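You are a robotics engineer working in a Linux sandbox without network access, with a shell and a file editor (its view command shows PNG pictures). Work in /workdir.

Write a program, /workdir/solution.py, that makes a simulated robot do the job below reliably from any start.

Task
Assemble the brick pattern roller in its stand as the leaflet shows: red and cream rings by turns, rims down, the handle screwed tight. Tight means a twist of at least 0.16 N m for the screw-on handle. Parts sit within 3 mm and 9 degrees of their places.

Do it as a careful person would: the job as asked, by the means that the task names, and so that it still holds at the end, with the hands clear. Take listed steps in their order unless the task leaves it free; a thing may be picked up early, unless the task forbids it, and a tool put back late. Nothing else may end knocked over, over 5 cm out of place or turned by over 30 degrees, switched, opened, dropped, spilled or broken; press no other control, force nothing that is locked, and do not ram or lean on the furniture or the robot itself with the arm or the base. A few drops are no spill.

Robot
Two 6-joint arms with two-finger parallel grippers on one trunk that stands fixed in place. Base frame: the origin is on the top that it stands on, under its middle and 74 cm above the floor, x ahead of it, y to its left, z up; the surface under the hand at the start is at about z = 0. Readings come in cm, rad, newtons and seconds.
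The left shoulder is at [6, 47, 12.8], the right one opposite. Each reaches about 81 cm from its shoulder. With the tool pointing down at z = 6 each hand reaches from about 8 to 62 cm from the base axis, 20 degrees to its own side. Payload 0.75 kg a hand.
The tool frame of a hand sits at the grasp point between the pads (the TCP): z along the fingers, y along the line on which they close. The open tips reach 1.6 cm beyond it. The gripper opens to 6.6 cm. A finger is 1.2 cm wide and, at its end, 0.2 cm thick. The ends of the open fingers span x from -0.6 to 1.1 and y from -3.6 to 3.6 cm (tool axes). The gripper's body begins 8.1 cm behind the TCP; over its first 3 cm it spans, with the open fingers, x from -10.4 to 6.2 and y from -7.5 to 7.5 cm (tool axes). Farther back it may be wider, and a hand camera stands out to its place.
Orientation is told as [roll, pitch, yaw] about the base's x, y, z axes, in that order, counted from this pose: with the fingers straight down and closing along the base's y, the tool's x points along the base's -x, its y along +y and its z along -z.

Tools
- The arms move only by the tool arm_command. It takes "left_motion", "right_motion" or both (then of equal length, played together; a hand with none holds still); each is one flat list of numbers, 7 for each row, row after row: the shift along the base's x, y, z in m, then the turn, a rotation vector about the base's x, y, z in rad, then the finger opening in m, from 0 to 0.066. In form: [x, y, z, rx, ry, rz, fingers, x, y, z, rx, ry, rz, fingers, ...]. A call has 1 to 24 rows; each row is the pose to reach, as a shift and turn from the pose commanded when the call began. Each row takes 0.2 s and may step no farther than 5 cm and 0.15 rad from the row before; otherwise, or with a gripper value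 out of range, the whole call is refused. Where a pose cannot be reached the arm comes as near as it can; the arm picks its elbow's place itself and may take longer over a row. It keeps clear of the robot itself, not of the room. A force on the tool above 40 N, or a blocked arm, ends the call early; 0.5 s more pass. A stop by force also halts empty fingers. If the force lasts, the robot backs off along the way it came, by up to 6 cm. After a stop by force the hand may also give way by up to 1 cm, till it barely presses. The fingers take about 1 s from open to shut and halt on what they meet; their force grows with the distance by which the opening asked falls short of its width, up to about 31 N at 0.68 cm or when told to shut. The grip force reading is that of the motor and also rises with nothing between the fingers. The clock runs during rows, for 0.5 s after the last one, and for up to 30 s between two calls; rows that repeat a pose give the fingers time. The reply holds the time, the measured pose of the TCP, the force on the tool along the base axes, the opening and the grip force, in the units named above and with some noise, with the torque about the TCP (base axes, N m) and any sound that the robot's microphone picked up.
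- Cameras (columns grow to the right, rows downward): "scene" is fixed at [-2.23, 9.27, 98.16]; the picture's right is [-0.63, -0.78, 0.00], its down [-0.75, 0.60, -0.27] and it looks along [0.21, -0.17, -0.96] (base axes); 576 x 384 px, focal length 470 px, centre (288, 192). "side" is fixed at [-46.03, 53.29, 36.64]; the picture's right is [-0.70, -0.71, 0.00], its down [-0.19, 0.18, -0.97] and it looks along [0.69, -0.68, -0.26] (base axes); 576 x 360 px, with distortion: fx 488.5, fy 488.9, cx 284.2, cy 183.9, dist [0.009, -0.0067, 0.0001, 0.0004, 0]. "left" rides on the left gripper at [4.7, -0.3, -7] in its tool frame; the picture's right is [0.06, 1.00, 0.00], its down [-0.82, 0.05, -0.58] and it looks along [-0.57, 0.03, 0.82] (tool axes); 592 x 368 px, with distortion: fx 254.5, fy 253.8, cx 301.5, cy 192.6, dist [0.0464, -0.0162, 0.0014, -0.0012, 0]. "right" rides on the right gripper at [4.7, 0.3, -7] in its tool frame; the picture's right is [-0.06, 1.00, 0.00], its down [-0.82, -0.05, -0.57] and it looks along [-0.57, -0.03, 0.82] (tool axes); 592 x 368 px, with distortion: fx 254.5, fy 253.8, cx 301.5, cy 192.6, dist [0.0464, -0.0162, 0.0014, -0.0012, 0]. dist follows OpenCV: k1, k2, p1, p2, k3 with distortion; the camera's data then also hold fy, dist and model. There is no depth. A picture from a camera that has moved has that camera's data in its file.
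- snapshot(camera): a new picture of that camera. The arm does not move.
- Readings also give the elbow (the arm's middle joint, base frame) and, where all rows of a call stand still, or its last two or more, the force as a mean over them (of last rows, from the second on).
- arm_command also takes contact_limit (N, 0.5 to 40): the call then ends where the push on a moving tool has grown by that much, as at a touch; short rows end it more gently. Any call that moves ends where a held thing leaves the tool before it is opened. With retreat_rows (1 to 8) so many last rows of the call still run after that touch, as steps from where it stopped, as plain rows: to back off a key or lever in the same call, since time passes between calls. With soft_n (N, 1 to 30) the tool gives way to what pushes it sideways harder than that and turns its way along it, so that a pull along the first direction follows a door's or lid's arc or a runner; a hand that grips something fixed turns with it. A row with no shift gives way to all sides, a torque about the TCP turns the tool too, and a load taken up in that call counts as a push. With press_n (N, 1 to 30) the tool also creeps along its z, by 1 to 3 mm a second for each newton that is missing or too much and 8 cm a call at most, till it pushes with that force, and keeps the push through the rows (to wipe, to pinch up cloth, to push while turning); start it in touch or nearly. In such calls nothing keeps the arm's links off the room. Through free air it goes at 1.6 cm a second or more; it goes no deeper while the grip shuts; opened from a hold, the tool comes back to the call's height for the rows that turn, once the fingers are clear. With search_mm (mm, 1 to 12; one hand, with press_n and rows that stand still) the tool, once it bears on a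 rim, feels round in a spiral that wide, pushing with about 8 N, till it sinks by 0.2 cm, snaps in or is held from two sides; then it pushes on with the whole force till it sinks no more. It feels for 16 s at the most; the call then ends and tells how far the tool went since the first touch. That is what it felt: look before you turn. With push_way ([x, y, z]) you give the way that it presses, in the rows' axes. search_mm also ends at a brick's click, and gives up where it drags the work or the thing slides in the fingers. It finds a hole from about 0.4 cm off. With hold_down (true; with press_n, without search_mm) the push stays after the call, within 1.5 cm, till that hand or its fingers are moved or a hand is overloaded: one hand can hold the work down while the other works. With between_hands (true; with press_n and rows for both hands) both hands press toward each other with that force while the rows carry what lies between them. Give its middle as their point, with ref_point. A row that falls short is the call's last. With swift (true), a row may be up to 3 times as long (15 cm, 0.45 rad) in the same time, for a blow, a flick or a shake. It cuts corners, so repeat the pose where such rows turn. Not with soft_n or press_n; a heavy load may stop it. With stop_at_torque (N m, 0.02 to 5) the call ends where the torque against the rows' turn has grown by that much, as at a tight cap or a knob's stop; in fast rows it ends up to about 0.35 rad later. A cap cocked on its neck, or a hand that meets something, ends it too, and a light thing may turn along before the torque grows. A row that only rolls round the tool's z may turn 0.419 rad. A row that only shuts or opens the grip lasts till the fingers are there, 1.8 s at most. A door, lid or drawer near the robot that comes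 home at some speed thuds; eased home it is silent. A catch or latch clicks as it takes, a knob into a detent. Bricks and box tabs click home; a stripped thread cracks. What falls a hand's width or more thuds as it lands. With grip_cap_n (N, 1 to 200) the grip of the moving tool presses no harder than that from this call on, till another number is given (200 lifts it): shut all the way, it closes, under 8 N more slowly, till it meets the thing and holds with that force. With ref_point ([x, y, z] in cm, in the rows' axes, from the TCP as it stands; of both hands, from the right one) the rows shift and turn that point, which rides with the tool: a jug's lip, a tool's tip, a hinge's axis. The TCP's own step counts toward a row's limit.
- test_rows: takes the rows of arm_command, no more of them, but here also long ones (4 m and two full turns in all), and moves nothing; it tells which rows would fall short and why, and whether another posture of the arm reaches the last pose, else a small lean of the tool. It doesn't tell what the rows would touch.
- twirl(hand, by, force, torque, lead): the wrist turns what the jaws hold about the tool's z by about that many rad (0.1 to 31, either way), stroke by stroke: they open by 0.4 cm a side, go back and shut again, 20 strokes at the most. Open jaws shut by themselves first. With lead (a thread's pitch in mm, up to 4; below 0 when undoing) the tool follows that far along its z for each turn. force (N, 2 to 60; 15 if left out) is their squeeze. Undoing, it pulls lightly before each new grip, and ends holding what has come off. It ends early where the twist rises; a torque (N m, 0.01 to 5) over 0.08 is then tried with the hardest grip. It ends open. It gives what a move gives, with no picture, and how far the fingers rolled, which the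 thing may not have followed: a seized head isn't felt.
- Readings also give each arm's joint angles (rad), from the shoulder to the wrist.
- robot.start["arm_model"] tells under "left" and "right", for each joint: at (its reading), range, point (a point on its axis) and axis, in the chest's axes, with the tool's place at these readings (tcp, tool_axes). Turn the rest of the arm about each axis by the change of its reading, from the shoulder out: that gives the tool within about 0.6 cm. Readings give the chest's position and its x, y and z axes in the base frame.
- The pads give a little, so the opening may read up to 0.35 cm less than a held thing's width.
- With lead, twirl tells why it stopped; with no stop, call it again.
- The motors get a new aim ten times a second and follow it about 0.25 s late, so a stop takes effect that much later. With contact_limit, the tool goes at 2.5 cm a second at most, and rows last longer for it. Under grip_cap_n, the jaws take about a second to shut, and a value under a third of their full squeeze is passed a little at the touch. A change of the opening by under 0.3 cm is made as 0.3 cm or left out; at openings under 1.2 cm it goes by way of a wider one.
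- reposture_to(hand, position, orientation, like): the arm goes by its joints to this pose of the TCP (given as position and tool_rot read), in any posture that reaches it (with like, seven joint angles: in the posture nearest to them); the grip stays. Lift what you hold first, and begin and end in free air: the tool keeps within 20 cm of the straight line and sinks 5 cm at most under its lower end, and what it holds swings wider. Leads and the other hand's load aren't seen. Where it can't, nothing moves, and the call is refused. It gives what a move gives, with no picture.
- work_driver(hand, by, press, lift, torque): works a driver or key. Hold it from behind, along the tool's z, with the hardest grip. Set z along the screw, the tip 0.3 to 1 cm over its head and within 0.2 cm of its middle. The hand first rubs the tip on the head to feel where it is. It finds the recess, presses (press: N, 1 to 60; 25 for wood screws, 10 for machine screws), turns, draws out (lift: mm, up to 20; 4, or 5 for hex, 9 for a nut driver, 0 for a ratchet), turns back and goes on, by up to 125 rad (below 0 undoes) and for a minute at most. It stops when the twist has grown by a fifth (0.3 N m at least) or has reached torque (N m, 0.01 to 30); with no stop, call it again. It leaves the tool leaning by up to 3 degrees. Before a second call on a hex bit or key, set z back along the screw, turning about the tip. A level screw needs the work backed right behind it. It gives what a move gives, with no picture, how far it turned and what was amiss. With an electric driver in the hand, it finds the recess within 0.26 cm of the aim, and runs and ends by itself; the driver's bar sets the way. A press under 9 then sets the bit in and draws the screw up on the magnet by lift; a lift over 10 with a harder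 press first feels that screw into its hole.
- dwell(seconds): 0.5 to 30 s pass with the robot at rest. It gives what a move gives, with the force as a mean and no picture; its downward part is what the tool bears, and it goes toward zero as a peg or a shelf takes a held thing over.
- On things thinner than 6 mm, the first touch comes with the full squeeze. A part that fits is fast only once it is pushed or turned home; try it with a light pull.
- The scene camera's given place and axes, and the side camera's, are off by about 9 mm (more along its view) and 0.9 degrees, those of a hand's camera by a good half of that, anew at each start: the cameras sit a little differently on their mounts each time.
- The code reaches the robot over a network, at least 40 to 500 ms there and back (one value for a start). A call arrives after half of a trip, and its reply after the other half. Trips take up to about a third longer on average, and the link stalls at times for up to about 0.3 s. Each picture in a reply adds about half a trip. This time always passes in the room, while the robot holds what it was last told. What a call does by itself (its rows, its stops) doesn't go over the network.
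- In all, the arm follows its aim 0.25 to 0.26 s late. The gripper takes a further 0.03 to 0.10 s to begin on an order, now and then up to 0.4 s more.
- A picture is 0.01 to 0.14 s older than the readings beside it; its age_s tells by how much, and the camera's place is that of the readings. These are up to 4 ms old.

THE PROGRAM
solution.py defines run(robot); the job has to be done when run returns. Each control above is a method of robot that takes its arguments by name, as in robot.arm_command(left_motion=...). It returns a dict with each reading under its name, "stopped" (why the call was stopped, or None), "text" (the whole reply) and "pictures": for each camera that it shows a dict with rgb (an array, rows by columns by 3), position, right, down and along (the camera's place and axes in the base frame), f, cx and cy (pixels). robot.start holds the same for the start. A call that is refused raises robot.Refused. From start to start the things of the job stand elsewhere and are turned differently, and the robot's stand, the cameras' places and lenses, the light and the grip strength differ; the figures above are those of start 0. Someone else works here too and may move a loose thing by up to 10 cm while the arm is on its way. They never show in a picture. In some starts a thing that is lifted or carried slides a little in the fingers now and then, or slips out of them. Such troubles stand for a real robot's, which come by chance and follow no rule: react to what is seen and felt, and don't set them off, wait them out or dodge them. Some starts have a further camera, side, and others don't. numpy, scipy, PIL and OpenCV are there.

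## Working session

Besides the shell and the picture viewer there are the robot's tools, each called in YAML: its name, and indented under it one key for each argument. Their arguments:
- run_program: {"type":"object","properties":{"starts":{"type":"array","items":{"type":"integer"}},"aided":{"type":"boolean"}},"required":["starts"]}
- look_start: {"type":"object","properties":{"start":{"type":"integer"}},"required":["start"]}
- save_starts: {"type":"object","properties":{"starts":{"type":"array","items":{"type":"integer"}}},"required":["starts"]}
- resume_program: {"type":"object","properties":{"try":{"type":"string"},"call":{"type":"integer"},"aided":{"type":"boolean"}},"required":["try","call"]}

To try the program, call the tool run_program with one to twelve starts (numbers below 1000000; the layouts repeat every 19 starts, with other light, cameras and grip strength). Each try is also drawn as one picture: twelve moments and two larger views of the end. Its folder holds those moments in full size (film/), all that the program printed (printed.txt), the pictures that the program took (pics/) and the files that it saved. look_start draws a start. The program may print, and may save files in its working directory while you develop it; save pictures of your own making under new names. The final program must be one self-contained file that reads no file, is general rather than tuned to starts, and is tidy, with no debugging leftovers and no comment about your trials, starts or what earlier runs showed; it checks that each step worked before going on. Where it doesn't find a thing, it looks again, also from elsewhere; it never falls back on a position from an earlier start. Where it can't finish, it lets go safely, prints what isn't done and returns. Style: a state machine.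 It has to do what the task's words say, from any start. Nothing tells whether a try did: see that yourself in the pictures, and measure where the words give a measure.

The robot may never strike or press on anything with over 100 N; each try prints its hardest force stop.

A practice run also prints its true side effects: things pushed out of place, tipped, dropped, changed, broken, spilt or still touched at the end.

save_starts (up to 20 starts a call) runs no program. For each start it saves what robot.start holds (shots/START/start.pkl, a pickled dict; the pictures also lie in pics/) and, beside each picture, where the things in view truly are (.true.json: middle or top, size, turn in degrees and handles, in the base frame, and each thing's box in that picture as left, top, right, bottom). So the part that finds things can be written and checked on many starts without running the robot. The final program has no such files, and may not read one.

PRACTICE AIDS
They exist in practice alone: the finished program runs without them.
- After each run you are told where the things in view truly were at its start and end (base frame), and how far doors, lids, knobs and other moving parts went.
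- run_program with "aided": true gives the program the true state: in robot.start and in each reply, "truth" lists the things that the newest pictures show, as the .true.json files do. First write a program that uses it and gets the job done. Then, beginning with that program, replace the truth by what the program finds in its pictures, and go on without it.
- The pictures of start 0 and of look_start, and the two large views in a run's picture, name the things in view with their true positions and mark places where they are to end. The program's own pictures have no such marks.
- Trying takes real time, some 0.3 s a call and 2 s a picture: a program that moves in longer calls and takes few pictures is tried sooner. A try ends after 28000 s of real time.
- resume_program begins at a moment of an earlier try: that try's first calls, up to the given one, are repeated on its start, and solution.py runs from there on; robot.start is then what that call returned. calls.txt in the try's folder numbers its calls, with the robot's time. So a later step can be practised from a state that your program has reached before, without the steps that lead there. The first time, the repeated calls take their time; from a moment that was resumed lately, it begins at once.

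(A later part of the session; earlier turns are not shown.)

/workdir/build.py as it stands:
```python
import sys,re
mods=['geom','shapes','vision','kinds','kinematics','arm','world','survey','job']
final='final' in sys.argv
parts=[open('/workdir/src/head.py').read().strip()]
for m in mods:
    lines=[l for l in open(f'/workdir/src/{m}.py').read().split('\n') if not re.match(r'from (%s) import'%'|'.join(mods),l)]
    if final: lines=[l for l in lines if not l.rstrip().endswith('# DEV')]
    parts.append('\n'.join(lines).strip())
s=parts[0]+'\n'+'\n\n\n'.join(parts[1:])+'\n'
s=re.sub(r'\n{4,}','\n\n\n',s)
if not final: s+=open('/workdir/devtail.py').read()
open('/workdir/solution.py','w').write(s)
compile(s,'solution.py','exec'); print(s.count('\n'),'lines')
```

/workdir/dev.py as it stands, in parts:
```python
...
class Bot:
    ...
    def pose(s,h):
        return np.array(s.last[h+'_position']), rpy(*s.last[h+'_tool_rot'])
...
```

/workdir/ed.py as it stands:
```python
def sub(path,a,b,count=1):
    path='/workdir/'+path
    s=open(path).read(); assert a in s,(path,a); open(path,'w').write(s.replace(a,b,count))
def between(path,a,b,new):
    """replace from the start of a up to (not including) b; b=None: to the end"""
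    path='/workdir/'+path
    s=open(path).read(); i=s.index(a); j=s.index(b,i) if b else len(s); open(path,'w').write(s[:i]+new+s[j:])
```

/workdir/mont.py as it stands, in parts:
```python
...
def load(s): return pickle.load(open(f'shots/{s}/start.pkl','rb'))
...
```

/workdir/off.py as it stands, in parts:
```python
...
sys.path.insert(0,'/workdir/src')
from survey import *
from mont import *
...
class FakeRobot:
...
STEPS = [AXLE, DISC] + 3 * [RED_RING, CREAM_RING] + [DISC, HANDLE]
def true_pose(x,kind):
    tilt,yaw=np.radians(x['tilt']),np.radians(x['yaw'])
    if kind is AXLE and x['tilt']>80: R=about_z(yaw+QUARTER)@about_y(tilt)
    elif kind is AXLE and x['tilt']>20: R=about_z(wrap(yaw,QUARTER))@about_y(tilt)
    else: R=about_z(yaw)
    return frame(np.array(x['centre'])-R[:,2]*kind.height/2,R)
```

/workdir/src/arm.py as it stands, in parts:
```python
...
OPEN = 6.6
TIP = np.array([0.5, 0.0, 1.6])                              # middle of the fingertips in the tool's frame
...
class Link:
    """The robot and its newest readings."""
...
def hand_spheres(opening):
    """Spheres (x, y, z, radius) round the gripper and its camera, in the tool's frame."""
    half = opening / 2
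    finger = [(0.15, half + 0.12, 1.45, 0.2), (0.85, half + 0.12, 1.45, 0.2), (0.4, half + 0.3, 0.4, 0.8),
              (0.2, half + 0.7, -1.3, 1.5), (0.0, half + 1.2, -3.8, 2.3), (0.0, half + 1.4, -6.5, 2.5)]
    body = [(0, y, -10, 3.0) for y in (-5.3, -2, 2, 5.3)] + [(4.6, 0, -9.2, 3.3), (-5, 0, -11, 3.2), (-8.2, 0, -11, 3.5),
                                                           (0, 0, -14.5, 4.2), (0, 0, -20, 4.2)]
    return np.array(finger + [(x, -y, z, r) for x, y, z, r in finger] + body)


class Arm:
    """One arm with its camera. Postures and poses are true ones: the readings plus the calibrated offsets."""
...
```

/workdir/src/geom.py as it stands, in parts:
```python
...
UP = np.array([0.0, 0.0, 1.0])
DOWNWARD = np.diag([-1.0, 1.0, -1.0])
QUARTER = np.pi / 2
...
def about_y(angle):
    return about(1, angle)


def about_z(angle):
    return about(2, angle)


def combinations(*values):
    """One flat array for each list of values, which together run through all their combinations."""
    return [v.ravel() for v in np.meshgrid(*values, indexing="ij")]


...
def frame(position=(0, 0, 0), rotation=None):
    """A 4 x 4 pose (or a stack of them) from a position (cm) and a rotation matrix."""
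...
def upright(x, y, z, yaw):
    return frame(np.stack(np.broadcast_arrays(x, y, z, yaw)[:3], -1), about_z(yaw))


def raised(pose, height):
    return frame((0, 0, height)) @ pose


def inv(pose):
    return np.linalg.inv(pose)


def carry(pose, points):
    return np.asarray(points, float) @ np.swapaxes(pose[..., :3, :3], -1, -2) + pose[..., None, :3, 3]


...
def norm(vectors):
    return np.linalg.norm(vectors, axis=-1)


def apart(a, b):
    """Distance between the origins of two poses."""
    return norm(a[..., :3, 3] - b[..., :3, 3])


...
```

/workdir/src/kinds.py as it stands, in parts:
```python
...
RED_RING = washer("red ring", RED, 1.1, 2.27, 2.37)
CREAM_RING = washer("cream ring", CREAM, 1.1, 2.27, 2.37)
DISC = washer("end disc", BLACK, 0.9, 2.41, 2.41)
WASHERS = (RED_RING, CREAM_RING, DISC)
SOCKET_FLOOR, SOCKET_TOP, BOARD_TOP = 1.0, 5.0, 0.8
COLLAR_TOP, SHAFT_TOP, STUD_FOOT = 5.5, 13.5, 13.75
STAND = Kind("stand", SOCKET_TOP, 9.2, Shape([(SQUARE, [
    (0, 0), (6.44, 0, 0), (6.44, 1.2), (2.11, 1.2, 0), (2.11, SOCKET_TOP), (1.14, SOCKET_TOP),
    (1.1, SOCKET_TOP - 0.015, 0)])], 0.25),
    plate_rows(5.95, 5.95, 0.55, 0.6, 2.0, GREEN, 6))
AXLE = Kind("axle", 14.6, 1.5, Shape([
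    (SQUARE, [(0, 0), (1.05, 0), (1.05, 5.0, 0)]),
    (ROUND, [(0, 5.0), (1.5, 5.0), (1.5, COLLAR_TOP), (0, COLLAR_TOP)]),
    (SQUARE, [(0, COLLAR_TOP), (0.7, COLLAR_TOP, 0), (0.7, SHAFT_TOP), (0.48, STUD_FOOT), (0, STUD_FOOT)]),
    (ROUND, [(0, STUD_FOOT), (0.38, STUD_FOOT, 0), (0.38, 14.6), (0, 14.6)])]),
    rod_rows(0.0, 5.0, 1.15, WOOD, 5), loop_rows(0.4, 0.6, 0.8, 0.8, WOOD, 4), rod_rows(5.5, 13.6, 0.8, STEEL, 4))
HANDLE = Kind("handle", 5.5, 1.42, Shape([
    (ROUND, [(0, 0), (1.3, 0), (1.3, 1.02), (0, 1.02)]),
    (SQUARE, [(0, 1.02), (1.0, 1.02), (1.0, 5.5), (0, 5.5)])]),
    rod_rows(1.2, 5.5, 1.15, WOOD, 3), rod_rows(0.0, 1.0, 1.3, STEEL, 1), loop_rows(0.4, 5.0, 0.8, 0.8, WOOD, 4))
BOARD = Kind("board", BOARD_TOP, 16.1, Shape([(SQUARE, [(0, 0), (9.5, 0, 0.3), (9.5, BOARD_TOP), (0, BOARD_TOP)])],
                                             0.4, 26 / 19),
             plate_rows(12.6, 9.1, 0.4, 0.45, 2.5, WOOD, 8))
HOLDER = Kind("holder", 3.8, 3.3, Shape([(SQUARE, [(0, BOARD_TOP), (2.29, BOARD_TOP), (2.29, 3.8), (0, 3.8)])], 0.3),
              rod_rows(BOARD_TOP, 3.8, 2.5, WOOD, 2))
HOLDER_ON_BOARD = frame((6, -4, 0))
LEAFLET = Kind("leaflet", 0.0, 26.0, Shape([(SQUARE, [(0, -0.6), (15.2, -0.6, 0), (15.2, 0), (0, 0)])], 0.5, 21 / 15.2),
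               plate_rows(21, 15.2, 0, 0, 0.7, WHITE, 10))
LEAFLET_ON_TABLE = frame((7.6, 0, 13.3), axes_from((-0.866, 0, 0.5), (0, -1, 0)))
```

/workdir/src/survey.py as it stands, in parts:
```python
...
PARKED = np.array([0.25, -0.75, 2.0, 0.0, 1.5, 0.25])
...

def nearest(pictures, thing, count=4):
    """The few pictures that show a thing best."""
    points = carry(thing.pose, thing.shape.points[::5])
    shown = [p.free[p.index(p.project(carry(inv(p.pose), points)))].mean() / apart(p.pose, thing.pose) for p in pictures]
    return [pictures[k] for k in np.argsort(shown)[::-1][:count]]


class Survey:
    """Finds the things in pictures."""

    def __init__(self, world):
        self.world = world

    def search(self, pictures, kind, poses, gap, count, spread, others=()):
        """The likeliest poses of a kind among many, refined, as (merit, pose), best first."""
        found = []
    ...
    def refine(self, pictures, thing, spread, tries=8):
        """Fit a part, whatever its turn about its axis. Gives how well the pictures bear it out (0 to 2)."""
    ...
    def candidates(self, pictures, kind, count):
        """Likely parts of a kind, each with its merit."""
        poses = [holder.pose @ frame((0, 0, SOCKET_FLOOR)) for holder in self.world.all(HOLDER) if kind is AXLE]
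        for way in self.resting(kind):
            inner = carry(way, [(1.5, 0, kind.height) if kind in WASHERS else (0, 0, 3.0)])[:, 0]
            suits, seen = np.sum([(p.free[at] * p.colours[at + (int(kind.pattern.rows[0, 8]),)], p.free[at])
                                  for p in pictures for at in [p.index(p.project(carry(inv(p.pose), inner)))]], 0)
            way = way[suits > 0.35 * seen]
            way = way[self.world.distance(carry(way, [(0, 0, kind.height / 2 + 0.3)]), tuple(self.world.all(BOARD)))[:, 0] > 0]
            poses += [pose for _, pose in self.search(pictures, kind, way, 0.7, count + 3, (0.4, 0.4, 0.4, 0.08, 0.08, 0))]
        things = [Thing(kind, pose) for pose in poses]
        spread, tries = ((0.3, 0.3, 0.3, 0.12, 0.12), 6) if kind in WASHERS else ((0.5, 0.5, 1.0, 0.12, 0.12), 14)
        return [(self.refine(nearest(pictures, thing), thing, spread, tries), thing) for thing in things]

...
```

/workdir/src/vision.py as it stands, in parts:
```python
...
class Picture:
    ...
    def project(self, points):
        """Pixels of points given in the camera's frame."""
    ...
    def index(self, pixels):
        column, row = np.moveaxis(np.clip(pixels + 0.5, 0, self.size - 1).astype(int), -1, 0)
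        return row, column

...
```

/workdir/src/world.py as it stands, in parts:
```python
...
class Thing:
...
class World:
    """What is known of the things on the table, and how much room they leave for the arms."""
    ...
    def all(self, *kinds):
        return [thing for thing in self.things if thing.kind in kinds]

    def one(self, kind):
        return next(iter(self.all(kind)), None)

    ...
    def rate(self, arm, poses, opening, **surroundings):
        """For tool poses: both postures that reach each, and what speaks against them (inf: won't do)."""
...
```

```bash
cd /workdir && python - <<'EOF'
from ed import *
between('src/survey.py','def nearest(','class Survey:','''def nearest(pictures, thing, count=4):
    """The few pictures that show a thing best; none in which it is far off or mostly hidden."""
    points = carry(thing.pose, thing.shape.points[::5])
    shown = [p.free[p.index(p.project(carry(inv(p.pose), points)))].mean() / apart(p.pose, thing.pose) for p in pictures]
    return [pictures[k] for k in np.argsort(shown)[::-1][:count] if shown[k] > 0.018]


''')
sub('src/survey.py','''        return [(self.refine(nearest(pictures, thing), thing, spread, tries), thing) for thing in things]''',
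'''        return [(self.refine(best, thing, spread, tries), thing) for thing in things for best in [nearest(pictures, thing)] if best]''')
sub('src/arm.py','finger = [(0.15, half + 0.12, 1.45, 0.2), (0.85, half + 0.12, 1.45, 0.2),','finger = [(0.2, half + 0.12, 1.25, 0.2), (0.8, half + 0.12, 1.25, 0.2),')
sub('build.py',"'survey','job'","'survey','planner','job'")
sub('off.py','from survey import *','from planner import *')
EOF
cat > src/planner.py <<'EOF'
from survey import *

APPROACH = 6.0
LIFT = 4.5


class Holds:
    """The ways to hold a kind of part: its poses in the tool's frame, and what speaks against each.

    The hand comes from above, turned about the part's axis and leaning about the line on which the fingers
    close (camera side down); it meets the axis at a height on the part, depth cm behind the fingertips.
    """

    def __init__(self, width, turns, leans, heights, depth, best_lean, on_ground=False):
        turn, lean, height = combinations(np.arange(turns) * 2 * np.pi / turns, np.radians(leans), heights)
        self.width, self.opening = width, min(OPEN, width + 2.4)
        self.costs = np.abs(lean - np.radians(best_lean)) * 3 + 0.3 * np.abs(height - heights[0])
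        if on_ground:
            height = height + 0.49 * np.abs(np.sin(lean)) + depth * np.cos(lean)
        self.poses = frame(TIP - depth * UP) @ inv(frame(np.outer(height, UP), about_z(turn) @ about_y(-lean) @ DOWNWARD))


HOLDS = {kind: Holds(2 * kind.radius, 24, np.arange(-20, 51, 10), [0.15], 0.35, 20, on_ground=True) for kind in WASHERS}
HOLDS[AXLE] = Holds(1.4, 4, np.arange(-90, 91, 5), [8.0, 9.5, 11.0], 0.8, 20)
HOLDS[HANDLE] = Holds(2.0, 4, np.arange(-40, 61, 5), [3.6], 1.3, 10)


class Planner:
    """Chooses hands, holds and postures."""

    def __init__(self, world):
        self.world = world

    def along(self, arm, tools, opening, ignore=()):
        """For tool poses [station, way]: the postures [wrist bend, station, way] and the cost [wrist bend, way]
        of going through each way's stations."""
        postures, costs = self.world.rate(arm, tools, opening, ignore=ignore, other=[PARKED])
        jumps = np.abs(np.diff(postures, axis=1)).max((1, 3), initial=0)
        return postures, np.where(jumps < 1.5, costs.mean(1) + costs.max(1), np.inf)

    def taking(self, arm, thing, holds):
        """Postures and costs for coming up to a part, taking it and lifting it."""
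        tools = thing.pose @ inv(holds)
        return self.along(arm, np.array([tools @ frame(-APPROACH * UP), tools, raised(tools, LIFT)]), HOLDS[thing.kind].opening)

    def putting(self, arm, thing, holds, routes):
        """Postures [wrist bend, station, route, hold] and costs for taking a part along routes [station, route]."""
        tools = routes[:, :, None] @ inv(holds)
        postures, costs = self.along(arm, tools.reshape(len(routes), -1, 4, 4), HOLDS[thing.kind].opening, (thing,))
        return postures.reshape(2, *tools.shape[:3], 6), costs.reshape(2, *tools.shape[1:3])

    def transfer(self, thing, routes, arms):
        """The best way to take a part so that it can go along one of the routes: (cost, arm, hold, first posture)."""
        holds, plans = HOLDS[thing.kind], [(np.inf, None, None, None)]
        for arm in arms:
            postures, taking = self.taking(arm, thing, holds.poses)
            able = np.flatnonzero(np.isfinite(taking.min(0)))
            if len(able):
                putting = self.putting(arm, thing, holds.poses[able], routes)[1].min(1)
                costs = holds.costs[able] + taking[:, able] + np.minimum(putting, putting[::-1] + 1.5)
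                bend, best = np.unravel_index(costs.argmin(), costs.shape)
                plans.append((costs.min(), arm, holds.poses[able[best]], postures[bend, 0, able[best]]))
        return min(plans, key=lambda plan: plan[0])
EOF
cat >> off.py <<'EOF'
def true_world(s):
    st=load(s); link=Link(FakeRobot(st)); arms=[Arm(link,'left'),Arm(link,'right')]
    for a in arms: a.chain.limits[0,1]=1.33
    W=World(arms); T={}
    for ss in (s,133+s if s<6 else 114+s):
      for f in sorted(glob.glob(f'shots/{ss}/pics/*.true.json')):
        for x in json.load(open(f))['things']:
            if not any(n==x['name'] and norm(np.array(c)-x['centre'])<1 for n,c in T): T[(x['name'],tuple(x['centre']))]=x
    K={'red pattern ring':RED_RING,'cream pattern ring':CREAM_RING,'end disc':DISC,'roller axle':AXLE,'screw-on handle':HANDLE,'roller stand':STAND}
    for x in T.values():
        n=x['name']; yaw=np.radians(x['yaw'])
        if n in K: W.things.append(Thing(K[n],true_pose(x,K[n])))
        elif 'board' in n:
            b=upright(*x['centre'][:2],0,yaw+QUARTER); W.things.append(Thing(BOARD,b))
            if 'axle' in n: W.things.append(Thing(HOLDER,b@HOLDER_ON_BOARD))
        elif 'leaflet' in n: W.things.append(Thing(LEAFLET,upright(x['centre'][0]-1.8-7.6,x['centre'][1],0,yaw+QUARTER)@LEAFLET_ON_TABLE))
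    return arms,W
def lean_of(hold): return round(np.degrees(np.arctan2(-hold[0,2],-hold[2,2])))
EOF
cat > t5.py <<'EOF'
from off import *
import time
for s in range(19):
    arms,W=true_world(s); P=Planner(W); S=W.one(STAND); out=[]; t0=time.time()
    z=SOCKET_FLOOR
    for kind in STEPS:
        th=[t for t in W.all(kind) if not hasattr(t,'done')][0]; th.done=1
        hover=SOCKET_TOP+1 if kind is AXLE else 17.5
        yaws=np.arange(4)*QUARTER if kind is not HANDLE else np.arange(24)*np.pi/12
        routes=[S.pose@upright(0,0,h,yaws) for h in (hover,z)]
        if kind is HANDLE: routes+=[S.pose@upright(0,0,z,yaws-a) for a in (.8,1.6)]
        c,arm,hold,q=P.transfer(th,np.array(routes),arms)
        out.append('%s %s%d %.1f'%(kind.name[:1],arm.side[0].upper(),lean_of(hold),c) if arm else kind.name+' NONE')
        th.pose=S.pose@upright(0,0,z,0); z+=COLLAR_TOP if kind is AXLE else kind.height
    print(s,S.pose[:2,3],' | '.join(out),'%.1fs'%(time.time()-t0))
EOF
python t5.py
```

```text
0 [17.3 -2.1] a R20 5.0 | e R20 4.7 | r L20 5.6 | c L30 5.2 | r L30 5.5 | c L20 5.3 | r L20 4.4 | c R30 4.9 | e R20 5.0 | h R15 4.7 0.4s
1 [17.5 -2. ] axle NONE | e R20 4.7 | r L20 5.5 | c L20 5.2 | r L30 5.4 | c L20 4.4 | r L20 5.2 | c L20 4.5 | e R20 4.9 | h R15 4.7 0.4s
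2 [28.5 -9.1] a R20 4.5 | e R20 4.2 | r L30 4.8 | c R20 3.9 | r R20 4.3 | c L30 4.8 | r L30 4.1 | c R30 4.1 | e R20 4.5 | h R10 3.2 0.7s
3 [14.4  3.8] a R40 6.7 | e R40 6.3 | r L30 5.8 | c L30 5.4 | r L30 6.0 | c L20 3.9 | r L30 4.6 | c L30 5.4 | e L30 5.7 | handle NONE 0.3s
4 [21.4 -8.2] a R65 5.8 | e R20 3.4 | r L30 5.5 | c R20 4.4 | r L30 5.1 | c R30 3.9 | r L30 5.2 | c R20 3.9 | e R20 4.5 | h R10 3.3 0.5s
5 [22.1 -2.8] a R60 5.2 | e R20 4.3 | r L20 5.0 | c L20 4.5 | r L20 4.6 | c L20 4.5 | r L20 4.1 | c L20 4.4 | e R20 4.4 | h R10 3.3 0.5s
6 [17.4 -5.5] a R60 5.2 | e R20 4.2 | r L40 5.8 | c L30 5.3 | r L40 5.5 | c L30 5.3 | r L30 4.6 | c R30 3.8 | e R20 4.8 | h R15 4.4 0.4s
7 [22.2  3. ] a R25 4.5 | e R20 4.4 | r L20 4.1 | c L20 4.5 | r L20 4.5 | c L20 3.1 | r L20 3.9 | c L20 4.3 | e L30 4.6 | h R10 4.4 0.6s
8 [21.6 -2.1] axle NONE | e R20 4.4 | r L20 5.0 | c R20 4.6 | r L20 4.7 | c L20 4.6 | r L20 4.0 | c L20 4.4 | e R20 4.5 | h R10 3.4 0.5s
9 [27.1 -4. ] a R20 4.4 | e R20 4.3 | r L20 4.8 | c R20 4.0 | r L20 4.5 | c L20 3.4 | r L20 4.1 | c L20 4.0 | e R20 4.3 | h R10 3.2 0.7s
10 [16.6  0.9] a R25 5.1 | e R30 5.2 | r L30 5.5 | c L20 5.2 | r L20 5.2 | c L20 4.9 | r L20 5.2 | c L20 4.4 | e L30 5.1 | h R15 5.8 0.4s
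11 [17.5 -3.8] a R90 9.5 | e R20 4.6 | r L30 5.7 | c R30 5.3 | r L30 5.3 | c L20 4.6 | r L20 5.1 | c R30 4.5 | e R20 4.8 | h R15 4.5 0.3s
12 [23.  -9.5] a R65 5.8 | e R20 4.3 | r L30 5.5 | c R20 4.3 | r L30 5.1 | c L30 4.8 | r L30 5.0 | c R20 3.4 | e R20 4.5 | h R10 3.2 0.5s
13 [18.2 -4.8] axle NONE | e R20 4.5 | r L20 5.7 | c R20 4.9 | r L30 5.3 | c L20 4.4 | r L20 4.5 | c R30 4.5 | e R20 4.8 | h R15 4.2 0.4s
14 [16.1 -3.1] a R25 5.1 | e R20 5.0 | r L30 5.8 | c L30 5.4 | r L30 5.4 | c L30 5.3 | r L30 5.4 | c R30 3.9 | e R20 4.8 | h R10 5.1 0.4s
15 [15.6 -0.6] a R60 5.3 | e R30 5.2 | r L30 5.7 | c L30 5.4 | r L30 5.4 | c L30 4.7 | r L30 5.4 | c L30 4.6 | e R30 5.4 | h R15 5.5 0.4s
16 [15.6  2. ] a R70 8.3 | e R30 5.5 | r L20 5.7 | c L20 5.3 | r L30 5.3 | c L30 5.0 | r L30 4.7 | c L20 4.3 | e L30 5.1 | h R25 7.9 0.3s
17 [17.4 -4.2] a R60 5.2 | e R20 4.5 | r L30 5.6 | c L30 5.3 | r L30 5.3 | c L20 4.6 | r L20 4.2 | c R20 4.6 | e R20 4.9 | h R15 4.5 0.4s
18 [16.7  2.2] a R20 5.5 | e L30 4.6 | r L20 4.7 | c L20 4.9 | r L20 5.0 | c L20 4.3 | r L20 4.2 | c L20 3.9 | e L30 5.1 | h R20 6.9 0.4s
```

```bash
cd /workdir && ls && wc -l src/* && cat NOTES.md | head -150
```

```text
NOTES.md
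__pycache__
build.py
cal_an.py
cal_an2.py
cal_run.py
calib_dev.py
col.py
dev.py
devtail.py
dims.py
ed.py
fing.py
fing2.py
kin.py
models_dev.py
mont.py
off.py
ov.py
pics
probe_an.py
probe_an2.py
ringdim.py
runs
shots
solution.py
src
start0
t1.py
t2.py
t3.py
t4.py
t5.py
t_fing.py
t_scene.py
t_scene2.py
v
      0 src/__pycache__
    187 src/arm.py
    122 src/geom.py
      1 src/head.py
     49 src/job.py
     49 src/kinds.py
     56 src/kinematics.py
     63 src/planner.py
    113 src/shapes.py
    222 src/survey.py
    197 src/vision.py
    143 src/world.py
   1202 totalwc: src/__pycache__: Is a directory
```

```bash
cd /workdir && cat src/head.py src/geom.py src/shapes.py src/vision.py
```

```text
"""Assembles the brick pattern roller in its stand."""
import re

import cv2
import numpy as np
from scipy.optimize import least_squares
from scipy.spatial.transform import Rotation

UP = np.array([0.0, 0.0, 1.0])
DOWNWARD = np.diag([-1.0, 1.0, -1.0])
QUARTER = np.pi / 2


def rot(vector):
    """Rotation matrix of a rotation vector (or a stack of them)."""
    return Rotation.from_rotvec(np.array(vector, float)).as_matrix()


def about(axis, angle):
    """Rotation (or a stack of them) about the x, y or z axis, given as 0, 1 or 2."""
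    matrix, i, j = np.tile(np.eye(3), np.shape(angle) + (1, 1)), (axis + 1) % 3, (axis + 2) % 3
    matrix[..., i, i] = matrix[..., j, j] = np.cos(angle)
    matrix[..., j, i], matrix[..., i, j] = np.sin(angle), -np.sin(angle)
    return matrix


def about_y(angle):
    return about(1, angle)


def about_z(angle):
    return about(2, angle)


def combinations(*values):
    """One flat array for each list of values, which together run through all their combinations."""
    return [v.ravel() for v in np.meshgrid(*values, indexing="ij")]


def rotvec(matrix):
    """Rotation vector of a rotation matrix."""
    return Rotation.from_matrix(matrix[..., :3, :3]).as_rotvec()


def log(*a): pass  # DEV


def frame(position=(0, 0, 0), rotation=None):
    """A 4 x 4 pose (or a stack of them) from a position (cm) and a rotation matrix."""
    pose = np.tile(np.eye(4), np.shape(position)[:-1] + (1, 1))
    pose[..., :3, 3] = position
    if rotation is not None:
        pose[..., :3, :3] = rotation[..., :3, :3]
    return pose


def upright(x, y, z, yaw):
    return frame(np.stack(np.broadcast_arrays(x, y, z, yaw)[:3], -1), about_z(yaw))


def raised(pose, height):
    return frame((0, 0, height)) @ pose


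def inv(pose):
    return np.linalg.inv(pose)


def carry(pose, points):
    return np.asarray(points, float) @ np.swapaxes(pose[..., :3, :3], -1, -2) + pose[..., None, :3, 3]


def nudge(pose, step):
    """The pose, shifted by step[:3] and turned by step[3:] in its own axes."""
    return pose @ frame(step[..., :3], rot(step[..., 3:]))


def step_between(a, b):
    """The step that nudges pose a into pose b."""
    d = inv(a) @ b
    return np.concatenate([d[..., :3, 3], rotvec(d)], -1)


def unit(vector):
    return np.asarray(vector, float) / (np.linalg.norm(vector) + 1e-12)


def skew(v):
    return np.array([[0, -v[2], v[1]], [v[2], 0, -v[0]], [-v[1], v[0], 0]])


def adjoint(pose):
    """Maps a step of a frame, placed at pose in a parent, to the same motion as a step of the parent."""
    r = pose[:3, :3]
    return np.block([[r, skew(pose[:3, 3]) @ r], [np.zeros((3, 3)), r]])


def norm(vectors):
    return np.linalg.norm(vectors, axis=-1)


def apart(a, b):
    """Distance between the origins of two poses."""
    return norm(a[..., :3, 3] - b[..., :3, 3])


def wrap(angle, period=2 * np.pi):
    return (angle + period / 2) % period - period / 2


def yaw_of(pose):
    return np.arctan2(pose[1, 0] - pose[0, 1], pose[0, 0] + pose[1, 1])


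def tilt_of(pose):
    return np.arccos(np.clip(pose[2, 2], -1, 1))


def axes_from(z, x):
    """Rotation with the given z axis and an x axis as near to x as can be."""
    z = unit(z)
    y = unit(np.cross(z, x))
    return np.column_stack([np.cross(y, z), y, z])
from geom import *

SQUARE, ROUND = "square", "round"


class Shape:
    """The edges of a part that is built of square and round pieces along its z axis.

    A piece is (kind, profile); a profile runs through (half width, z) points with the material on its
    left: outward along the bottom, up the side, inward along the top and down into a hole. A third
    number gives the weight of the edge at that point.
    """

    def __init__(self, pieces, spacing=0.2, aspect=1.0):
        self.rows, self.cylinders, self.solids, self.spacing = [], [], [], spacing
        self.stretch = np.array([aspect, 1.0, 1.0])
        for kind, profile in pieces:
            self._add_piece(kind, [(p + (1.0,))[:3] for p in profile])
        rows = np.vstack(self.rows)
        self.points, self.tangents = rows[:, :3] * self.stretch, rows[:, 3:6]
        self.normals, self.weights = (rows[:, 6:9], rows[:, 9:12]), rows[:, 12]
        self.low, self.high = self.points.min(0), self.points.max(0)

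    def _add_piece(self, kind, profile):
        normals = [unit((b[1] - a[1], a[0] - b[0])) for a, b in zip(profile, profile[1:])]
        for (half, z, weight), before, after in zip(profile[1:], normals, normals[1:] + normals[-1:]):
            if half > 0 and weight > 0:
                self._add_rim(kind, half, z, before, after, weight)
        for a, b, normal in zip(profile, profile[1:], normals):
            if b[1] <= a[1]:
                continue
            self.solids.append((kind, min(a[0], b[0]) - 0.03, a[1] + 0.02, b[1] - 0.02))
            if kind == ROUND:
                self.cylinders.append((a[0], b[0], a[1], b[1]))
                continue
            for turn in (rot((0, 0, k * np.pi / 2)) for k in range(4)):
                ends = [turn @ (p[0], p[0], p[1]) for p in (a, b)]
                self._add_line(*ends, turn @ (normal[0], 0, normal[1]), turn @ (0, normal[0], normal[1]), 1.0)

    def _add_rim(self, kind, half, z, before, after, weight):
        if kind == SQUARE:
            for turn in (rot((0, 0, k * np.pi / 2)) for k in range(4)):
                self._add_line(turn @ (half, -half, z), turn @ (half, half, z),
                               turn @ (before[0], 0, before[1]), turn @ (after[0], 0, after[1]), weight)
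            return
        angles = np.linspace(0, 2 * np.pi, max(12, int(2 * np.pi * half / self.spacing)), endpoint=False)
        c, s, one = np.cos(angles), np.sin(angles), np.ones_like(angles)
        self.rows.append(np.column_stack([
            half * c, half * s, z * one, -s, c, 0 * one, before[0] * c, before[0] * s, before[1] * one,
            after[0] * c, after[0] * s, after[1] * one, weight * one]))

    def _add_line(self, a, b, first, second, weight):
        count = int(np.linalg.norm(b - a) / self.spacing)
        if count:
            share = ((np.arange(count) + 0.75) / (count + 0.5))[:, None]
            rest = np.tile(np.r_[unit(b - a), first, second, weight], (count, 1))
            self.rows.append(np.hstack([a + share * (b - a), rest]))

    def hides(self, points, eye, margin=0.0):
        """Which of the points (in the shape's frame) the shape covers, seen from eye."""
        points = points / self.stretch
        rays = eye / self.stretch - points
        rays[np.abs(rays) < 1e-9] = 1e-9
        hidden = np.zeros(len(points), bool)
        for kind, half, z0, z1 in self.solids:
            half += margin
            cuts = (np.array([[z0 - margin], [z1 + margin]]) - points[:, 2]) / rays[:, 2]
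            near, far = np.maximum(cuts.min(0), 0), np.minimum(cuts.max(0), 1)
            if kind == SQUARE:
                for k in (0, 1):
                    cuts = (np.array([[-half], [half]]) - points[:, k]) / rays[:, k]
                    near, far = np.maximum(near, cuts.min(0)), np.minimum(far, cuts.max(0))
            else:
                a = (rays[:, :2] ** 2).sum(1)
                middle = -(rays[:, :2] * points[:, :2]).sum(1) / a
                room = middle ** 2 - ((points[:, :2] ** 2).sum(1) - half ** 2) / a
                reach = np.sqrt(np.maximum(room, 0))
                near, far = np.maximum(near, middle - reach), np.minimum(far, middle + reach)
            hidden |= far > near + 1e-6
        return hidden

    def distance(self, points):
        """How far each point (in the shape's frame) lies outside the shape."""
        result = np.full(points.shape[:-1], np.inf)
        x, y, z = np.abs(points[..., 0]), np.abs(points[..., 1]), points[..., 2]
        for kind, half, z0, z1 in self.solids:
            gaps = [x - half * self.stretch[0], y - half] if kind == SQUARE else [np.hypot(x, y) - half]
            gaps = np.array(gaps + [np.maximum(z0 - z, z - z1)])
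            result = np.minimum(result, np.linalg.norm(np.maximum(gaps, 0), axis=0) + np.minimum(gaps.max(0), 0))
        return result

    def outline(self, eye):
        """Points, tangents and weights of the edges that show from eye (in the shape's frame)."""
        rays = eye - self.points
        rays /= np.linalg.norm(rays, axis=1)[:, None]
        facing = np.maximum(*((rays * n).sum(1) for n in self.normals)) > 0.05
        points, tangents, weights = [self.points[facing]], [self.tangents[facing]], [self.weights[facing]]
        distance, bearing = np.hypot(eye[0], eye[1]), np.arctan2(eye[1], eye[0])
        for r0, r1, z0, z1 in self.cylinders:
            count = int((z1 - z0) / self.spacing)
            if not count or distance < 1.3 * max(r0, r1):
                continue
            share = (np.arange(count) + 0.5) / count
            radius = r0 + share * (r1 - r0)
            for side in (-1, 1):
                angle = bearing + side * np.arccos(r0 / distance)
                points.append(np.column_stack([radius * np.cos(angle), radius * np.sin(angle),
                                               z0 + share * (z1 - z0)]))
                tangents.append(np.tile(UP, (count, 1)))
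                weights.append(np.ones(count))
        points, tangents, weights = np.vstack(points), np.vstack(tangents), np.concatenate(weights)
        seen = ~self.hides(points, eye)
        return points[seen], tangents[seen], weights[seen]
from shapes import *

WOOD, RED, CREAM, GREEN, BLACK, STEEL, WHITE = range(7)
CHANCE = np.random.default_rng(0)


def ramp(value, low, high):
    return np.clip((value - low) / (high - low), 0, 1)


class Picture:
    """A camera picture with its pose in the base frame and a map of how well each pixel suits each colour.

    In a search, things count in full up to near cm from the camera, and less beyond.
    """

    def __init__(self, data, near=28.0):
        self.data, self.near, rgb = data, near, data["rgb"].astype(np.float32)
        self.rgb = data["rgb"]  # DEV
        self.size = np.array(rgb.shape[1::-1])
        self.focal, self.centre = np.array([data["f"], data.get("fy", data["f"])]), np.array([data["cx"], data["cy"]])
        self.distortion = data.get("dist", np.zeros(5))
        self.pose = frame(data["position"], axes_from(data["along"], data["right"]))
        self.tone = cv2.GaussianBlur((rgb / 255) ** 0.7, (0, 0), 0.7)
        self.grain = max(0.003, np.median(np.linalg.norm(self.tone[:, 2:] - self.tone[:, :-2], axis=2)) * 0.6)
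        self.free = np.pad(np.ones(np.array(rgb.shape[:2]) - 8, np.uint8), 4)
        red, green, blue = np.moveaxis(np.log(cv2.GaussianBlur(rgb, (0, 0), 0.9) + 6), 2, 0)
        redness, warmth = red - green, red - blue
        self.redness = redness
        light = np.maximum(red, green) - np.percentile(green, 85)
        self.colours = np.stack([
            ramp(warmth, 0.4, 0.55) * ramp(redness, 0.9, 0.7) * ramp(redness, 0.0, 0.1),
            ramp(redness, 0.6, 0.9),
            ramp(light, -0.8, -0.4) * ramp(warmth, 0.65, 0.5) * ramp(warmth, 0.0, 0.1),
            ramp(green - blue, 0.08, 0.17) * ramp(redness, 0.12, 0.03) * ramp(light, -0.25, -0.55),
            ramp(light, -0.7, -1.1) * ramp(np.abs(warmth), 0.55, 0.35) * ramp(2 * green - red - blue, 0.4, 0.25),
            ramp(np.abs(warmth), 1.0, 0.4) * ramp(light, -2.0, -1.6),
            ramp(light, -0.8, -0.4) * ramp(np.abs(warmth), 0.4, 0.25) * ramp(redness, -0.1, -0.03)], -1)

    def project(self, points):
        """Pixels of points given in the camera's frame."""
        depth = np.maximum(points[..., 2], 1e-3)
        x, y = np.clip(points[..., 0] / depth, -1.7, 1.7), np.clip(points[..., 1] / depth, -1.7, 1.7)
        k1, k2, p1, p2, k3 = self.distortion
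        r = x * x + y * y
        gain = 1 + r * (k1 + r * (k2 + r * k3)) + 2 * (p1 * y + p2 * x)
        return np.stack([x * gain + p2 * r, y * gain + p1 * r], -1) * self.focal + self.centre

    def index(self, pixels):
        column, row = np.moveaxis(np.clip(pixels + 0.5, 0, self.size - 1).astype(int), -1, 0)
        return row, column

    def block(self, points, margin):
        """Leave out the pixels behind the hull of some points of the base frame."""
        hull = cv2.convexHull(self.project(carry(inv(self.pose), points)).round().astype(np.int32))
        cv2.fillConvexPoly(self.free, hull, 0)
        cv2.polylines(self.free, [hull], True, 0, 2 * margin + 1)

    def nearest_edges(self, pixels, normals, reach):
        """How far along each normal the likeliest edge lies (px), and how clear it is (0 to 1)."""
        offsets = np.arange(-reach - 1, reach + 1.01, 0.5)
        line = pixels[:, None] + offsets[None, :, None] * normals[:, None]
        beside = (normals[:, ::-1] * (-1, 1))[:, None]
        profile = sum(cv2.remap(self.tone, (line + k * beside).astype(np.float32), None, cv2.INTER_LINEAR,
                                borderMode=cv2.BORDER_REPLICATE) for k in (-1, 0, 1)) / 3
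        slope = np.linalg.norm(profile[:, 2:] - profile[:, :-2], axis=2)
        inner, offsets = slope[:, 1:-1], offsets[2:-2]
        peaks = (inner >= slope[:, :-2]) & (inner > slope[:, 2:])
        merit = peaks * inner / (inner + 4 * self.grain) * np.exp(-0.5 * (offsets / (0.6 * reach)) ** 2)
        best, rows = merit.argmax(1), np.arange(len(pixels))
        before, top, after = (slope[rows, best + k] for k in range(3))
        shift = 0.25 * (before - after) / np.minimum(before - 2 * top + after, -1e-9)
        clear = (merit[rows, best] > 0) * top ** 2 / (top ** 2 + (3 * self.grain) ** 2)
        return offsets[best] + np.clip(shift, -0.25, 0.25), clear


class Pattern:
    """A rough outline for searching: spots where a colour on the inside meets something else on the outside.

    A row holds a point, the outline's direction there, how far the outline bulges out from the point, how
    deep the colour goes in, and the colour.
    """

    def __init__(self, *rows):
        self.rows = np.vstack(rows)

    def placed(self, pose):
        return np.hstack([carry(pose, self.rows[:, :3]), self.rows[:, 3:6] @ pose[:3, :3].T, self.rows[:, 6:]])

    def score(self, pictures, poses, gap, others=()):
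        """How well (0 to 1) the pictures show the pattern at each pose, sampled gap cm to both sides of it."""
        bulge, depth, colour = self.rows[:, 6:7], self.rows[:, 7:8], self.rows[:, 8].astype(int)
        total, count = np.full(len(poses), 0.05), np.full(len(poses), 0.2)
        for picture in pictures:
            for start in range(0, len(poses), 2000):
                part = slice(start, start + 2000)
                local = inv(picture.pose) @ poses[part]
                turn = np.swapaxes(local[:, :3, :3], 1, 2)
                points = self.rows[:, :3] @ turn + local[:, None, :3, 3]
                outward = np.cross(points, self.rows[:, 3:6] @ turn)
                outward /= np.linalg.norm(outward, axis=2, keepdims=True)
                inside = picture.index(picture.project(points + outward * (bulge - np.minimum(gap, depth))))
                outside = picture.index(picture.project(points + outward * (bulge + gap)))
                seen = picture.free[inside] & picture.free[outside]
                for other, place in others:
                    to_other = inv(place) @ picture.pose
                    seen &= ~other.hides(carry(to_other, points.reshape(-1, 3)), to_other[:3, 3]).reshape(seen.shape)
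                contrast = np.where(colour == WOOD, np.maximum(picture.redness[inside] - picture.redness[outside], 0) ** 2,
                                    ((picture.tone[inside] - picture.tone[outside]) ** 2).sum(2))
                weight = (picture.near / np.maximum(picture.near, norm(local[:, :3, 3]))) ** 2
                total[part] += weight * (seen * np.sqrt(picture.colours[inside + (colour,)] * contrast / (contrast + 0.012))).mean(1)
                count[part] += weight * seen.mean(1)
        return (total / count) ** 2

    def polish(self, pictures, pose, spread, gaps, tries=300):
        """The best pose near a guess, by drawing ever closer round the best of many tries; with its score."""
        middle, scatter = np.zeros(6), np.diag(np.square(spread))
        for gap in gaps:
            steps = CHANCE.multivariate_normal(middle, scatter, tries)
            scores = self.score(pictures, nudge(pose, steps), gap)
            best = steps[np.argsort(-scores)[:max(12, tries // 25)]]
            middle, scatter = best.mean(0), np.cov(best.T) + 0.1 * scatter
        pose = nudge(pose, middle)
        return pose, self.score(pictures, pose[None], gaps[-1])[0]


def loop_rows(radius, z, bulge, depth, colour, count, way=1):
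    angle = np.linspace(0, 2 * np.pi, count, endpoint=False)
    return [(radius * c, radius * s, z, -way * s, way * c, 0, bulge, depth, colour)
            for c, s in zip(np.cos(angle), np.sin(angle))]


def line_rows(a, b, bulge, depth, colour, count):
    a, b = np.array(a, float), np.array(b, float)
    return [(*(a + (b - a) * (k + 0.5) / count), *unit(b - a), bulge, depth, colour) for k in range(count)]


def rod_rows(z0, z1, half, colour, count):
    return sum((line_rows((0, 0, a), (0, 0, b), half, 0.8 * half, colour, count) for a, b in ((z0, z1), (z1, z0))), [])


def plate_rows(half_x, half_y, z, bulge, depth, colour, count):
    corners = [(half_x, -half_y, z), (half_x, half_y, z), (-half_x, half_y, z), (-half_x, -half_y, z)]
    return sum((line_rows(corners[k - 1], corners[k], bulge, depth, colour, count) for k in range(4)), [])


def edge_terms(picture, shape, pose, reach, others):
    """For a shape's visible edges: how a step of its pose moves them (px), how far off they are, how clear
    they are and how much they count."""
    local = inv(picture.pose) @ pose
    points, tangents, weights = shape.outline(inv(local)[:3, 3])
    near = carry(local, points)
    pixels = picture.project(near)
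    seen = (picture.free[picture.index(pixels)] > 0) & (near[:, 2] > 2)
    for other, place in others:
        seen &= ~other.hides(carry(inv(place) @ pose, points), (inv(place) @ picture.pose)[:3, 3], 0.08)
    if not seen.any():
        return np.zeros((0, 9))
    points, tangents, weights, near, pixels = (a[seen] for a in (points, tangents, weights, near, pixels))
    slopes = np.stack([picture.project(near + 1e-3 * axis) - pixels for axis in local[:3, :3].T], -1) / 1e-3
    along = (slopes @ tangents[..., None])[..., 0]
    length = np.linalg.norm(along, axis=1) + 1e-9
    normals = along[:, ::-1] * (1, -1) / length[:, None]
    offsets, clear = picture.nearest_edges(pixels, normals, reach)
    pull = (normals[:, None] @ slopes)[:, 0]
    picture.drawn = pixels  # DEV
    return np.column_stack([pull, np.cross(points, pull), offsets, clear,
                            weights * np.minimum(1, length * shape.spacing / 3)])


def fit(pictures, shape, guess, spread, others=(), reaches=(6, 4, 3, 2, 2), start=None):
    """Pull a shape's edges onto those in the pictures, from a guess that is good to about spread (cm, rad).

    Gives the pose, the share of its edges that the pictures bear out, and its information matrix.
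    """
    pose, prior = guess if start is None else start, np.diag(1 / np.square(spread))
    for reach in reaches:
        terms = np.vstack([edge_terms(picture, shape, pose, reach, others) for picture in pictures])
        pull, offsets, clear, weights = terms[:, :6], terms[:, 6], terms[:, 7], terms[:, 8]
        step, back = np.zeros(6), step_between(pose, guess)
        for _ in range(4):
            trust = weights * clear / (1 + (3 * (offsets - pull @ step) / reach) ** 2)
            information = pull.T @ (pull * trust[:, None]) + prior
            step = np.linalg.solve(information, pull.T @ (trust * offsets) + prior @ back)
        pose = nudge(pose, step)
    borne = weights * clear * np.exp(-0.5 * ((offsets - pull @ step) / 0.8) ** 2)
    return pose, borne.sum() / (weights.sum() + 3), information


def best_fit(pictures, shape, guess, spread, others=(), tries=16):
    """Like fit, but from many starts round the guess and then round the best pose so far."""
    best = fit(pictures, shape, guess, spread, others)
    for k in range(tries):
        start = nudge(guess if k < tries / 2 else best[0], CHANCE.normal(size=6) * spread * (1 if k < tries / 2 else 0.5))
        found = fit(pictures, shape, guess, spread, others, (8, 5, 3, 2), start)
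        best = max(best, found, key=lambda item: item[1] - 0.004 * np.sum((step_between(guess, item[0]) / spread) ** 2))
    return fit(pictures, shape, guess, spread, others, (3, 2, 2), best[0])
```

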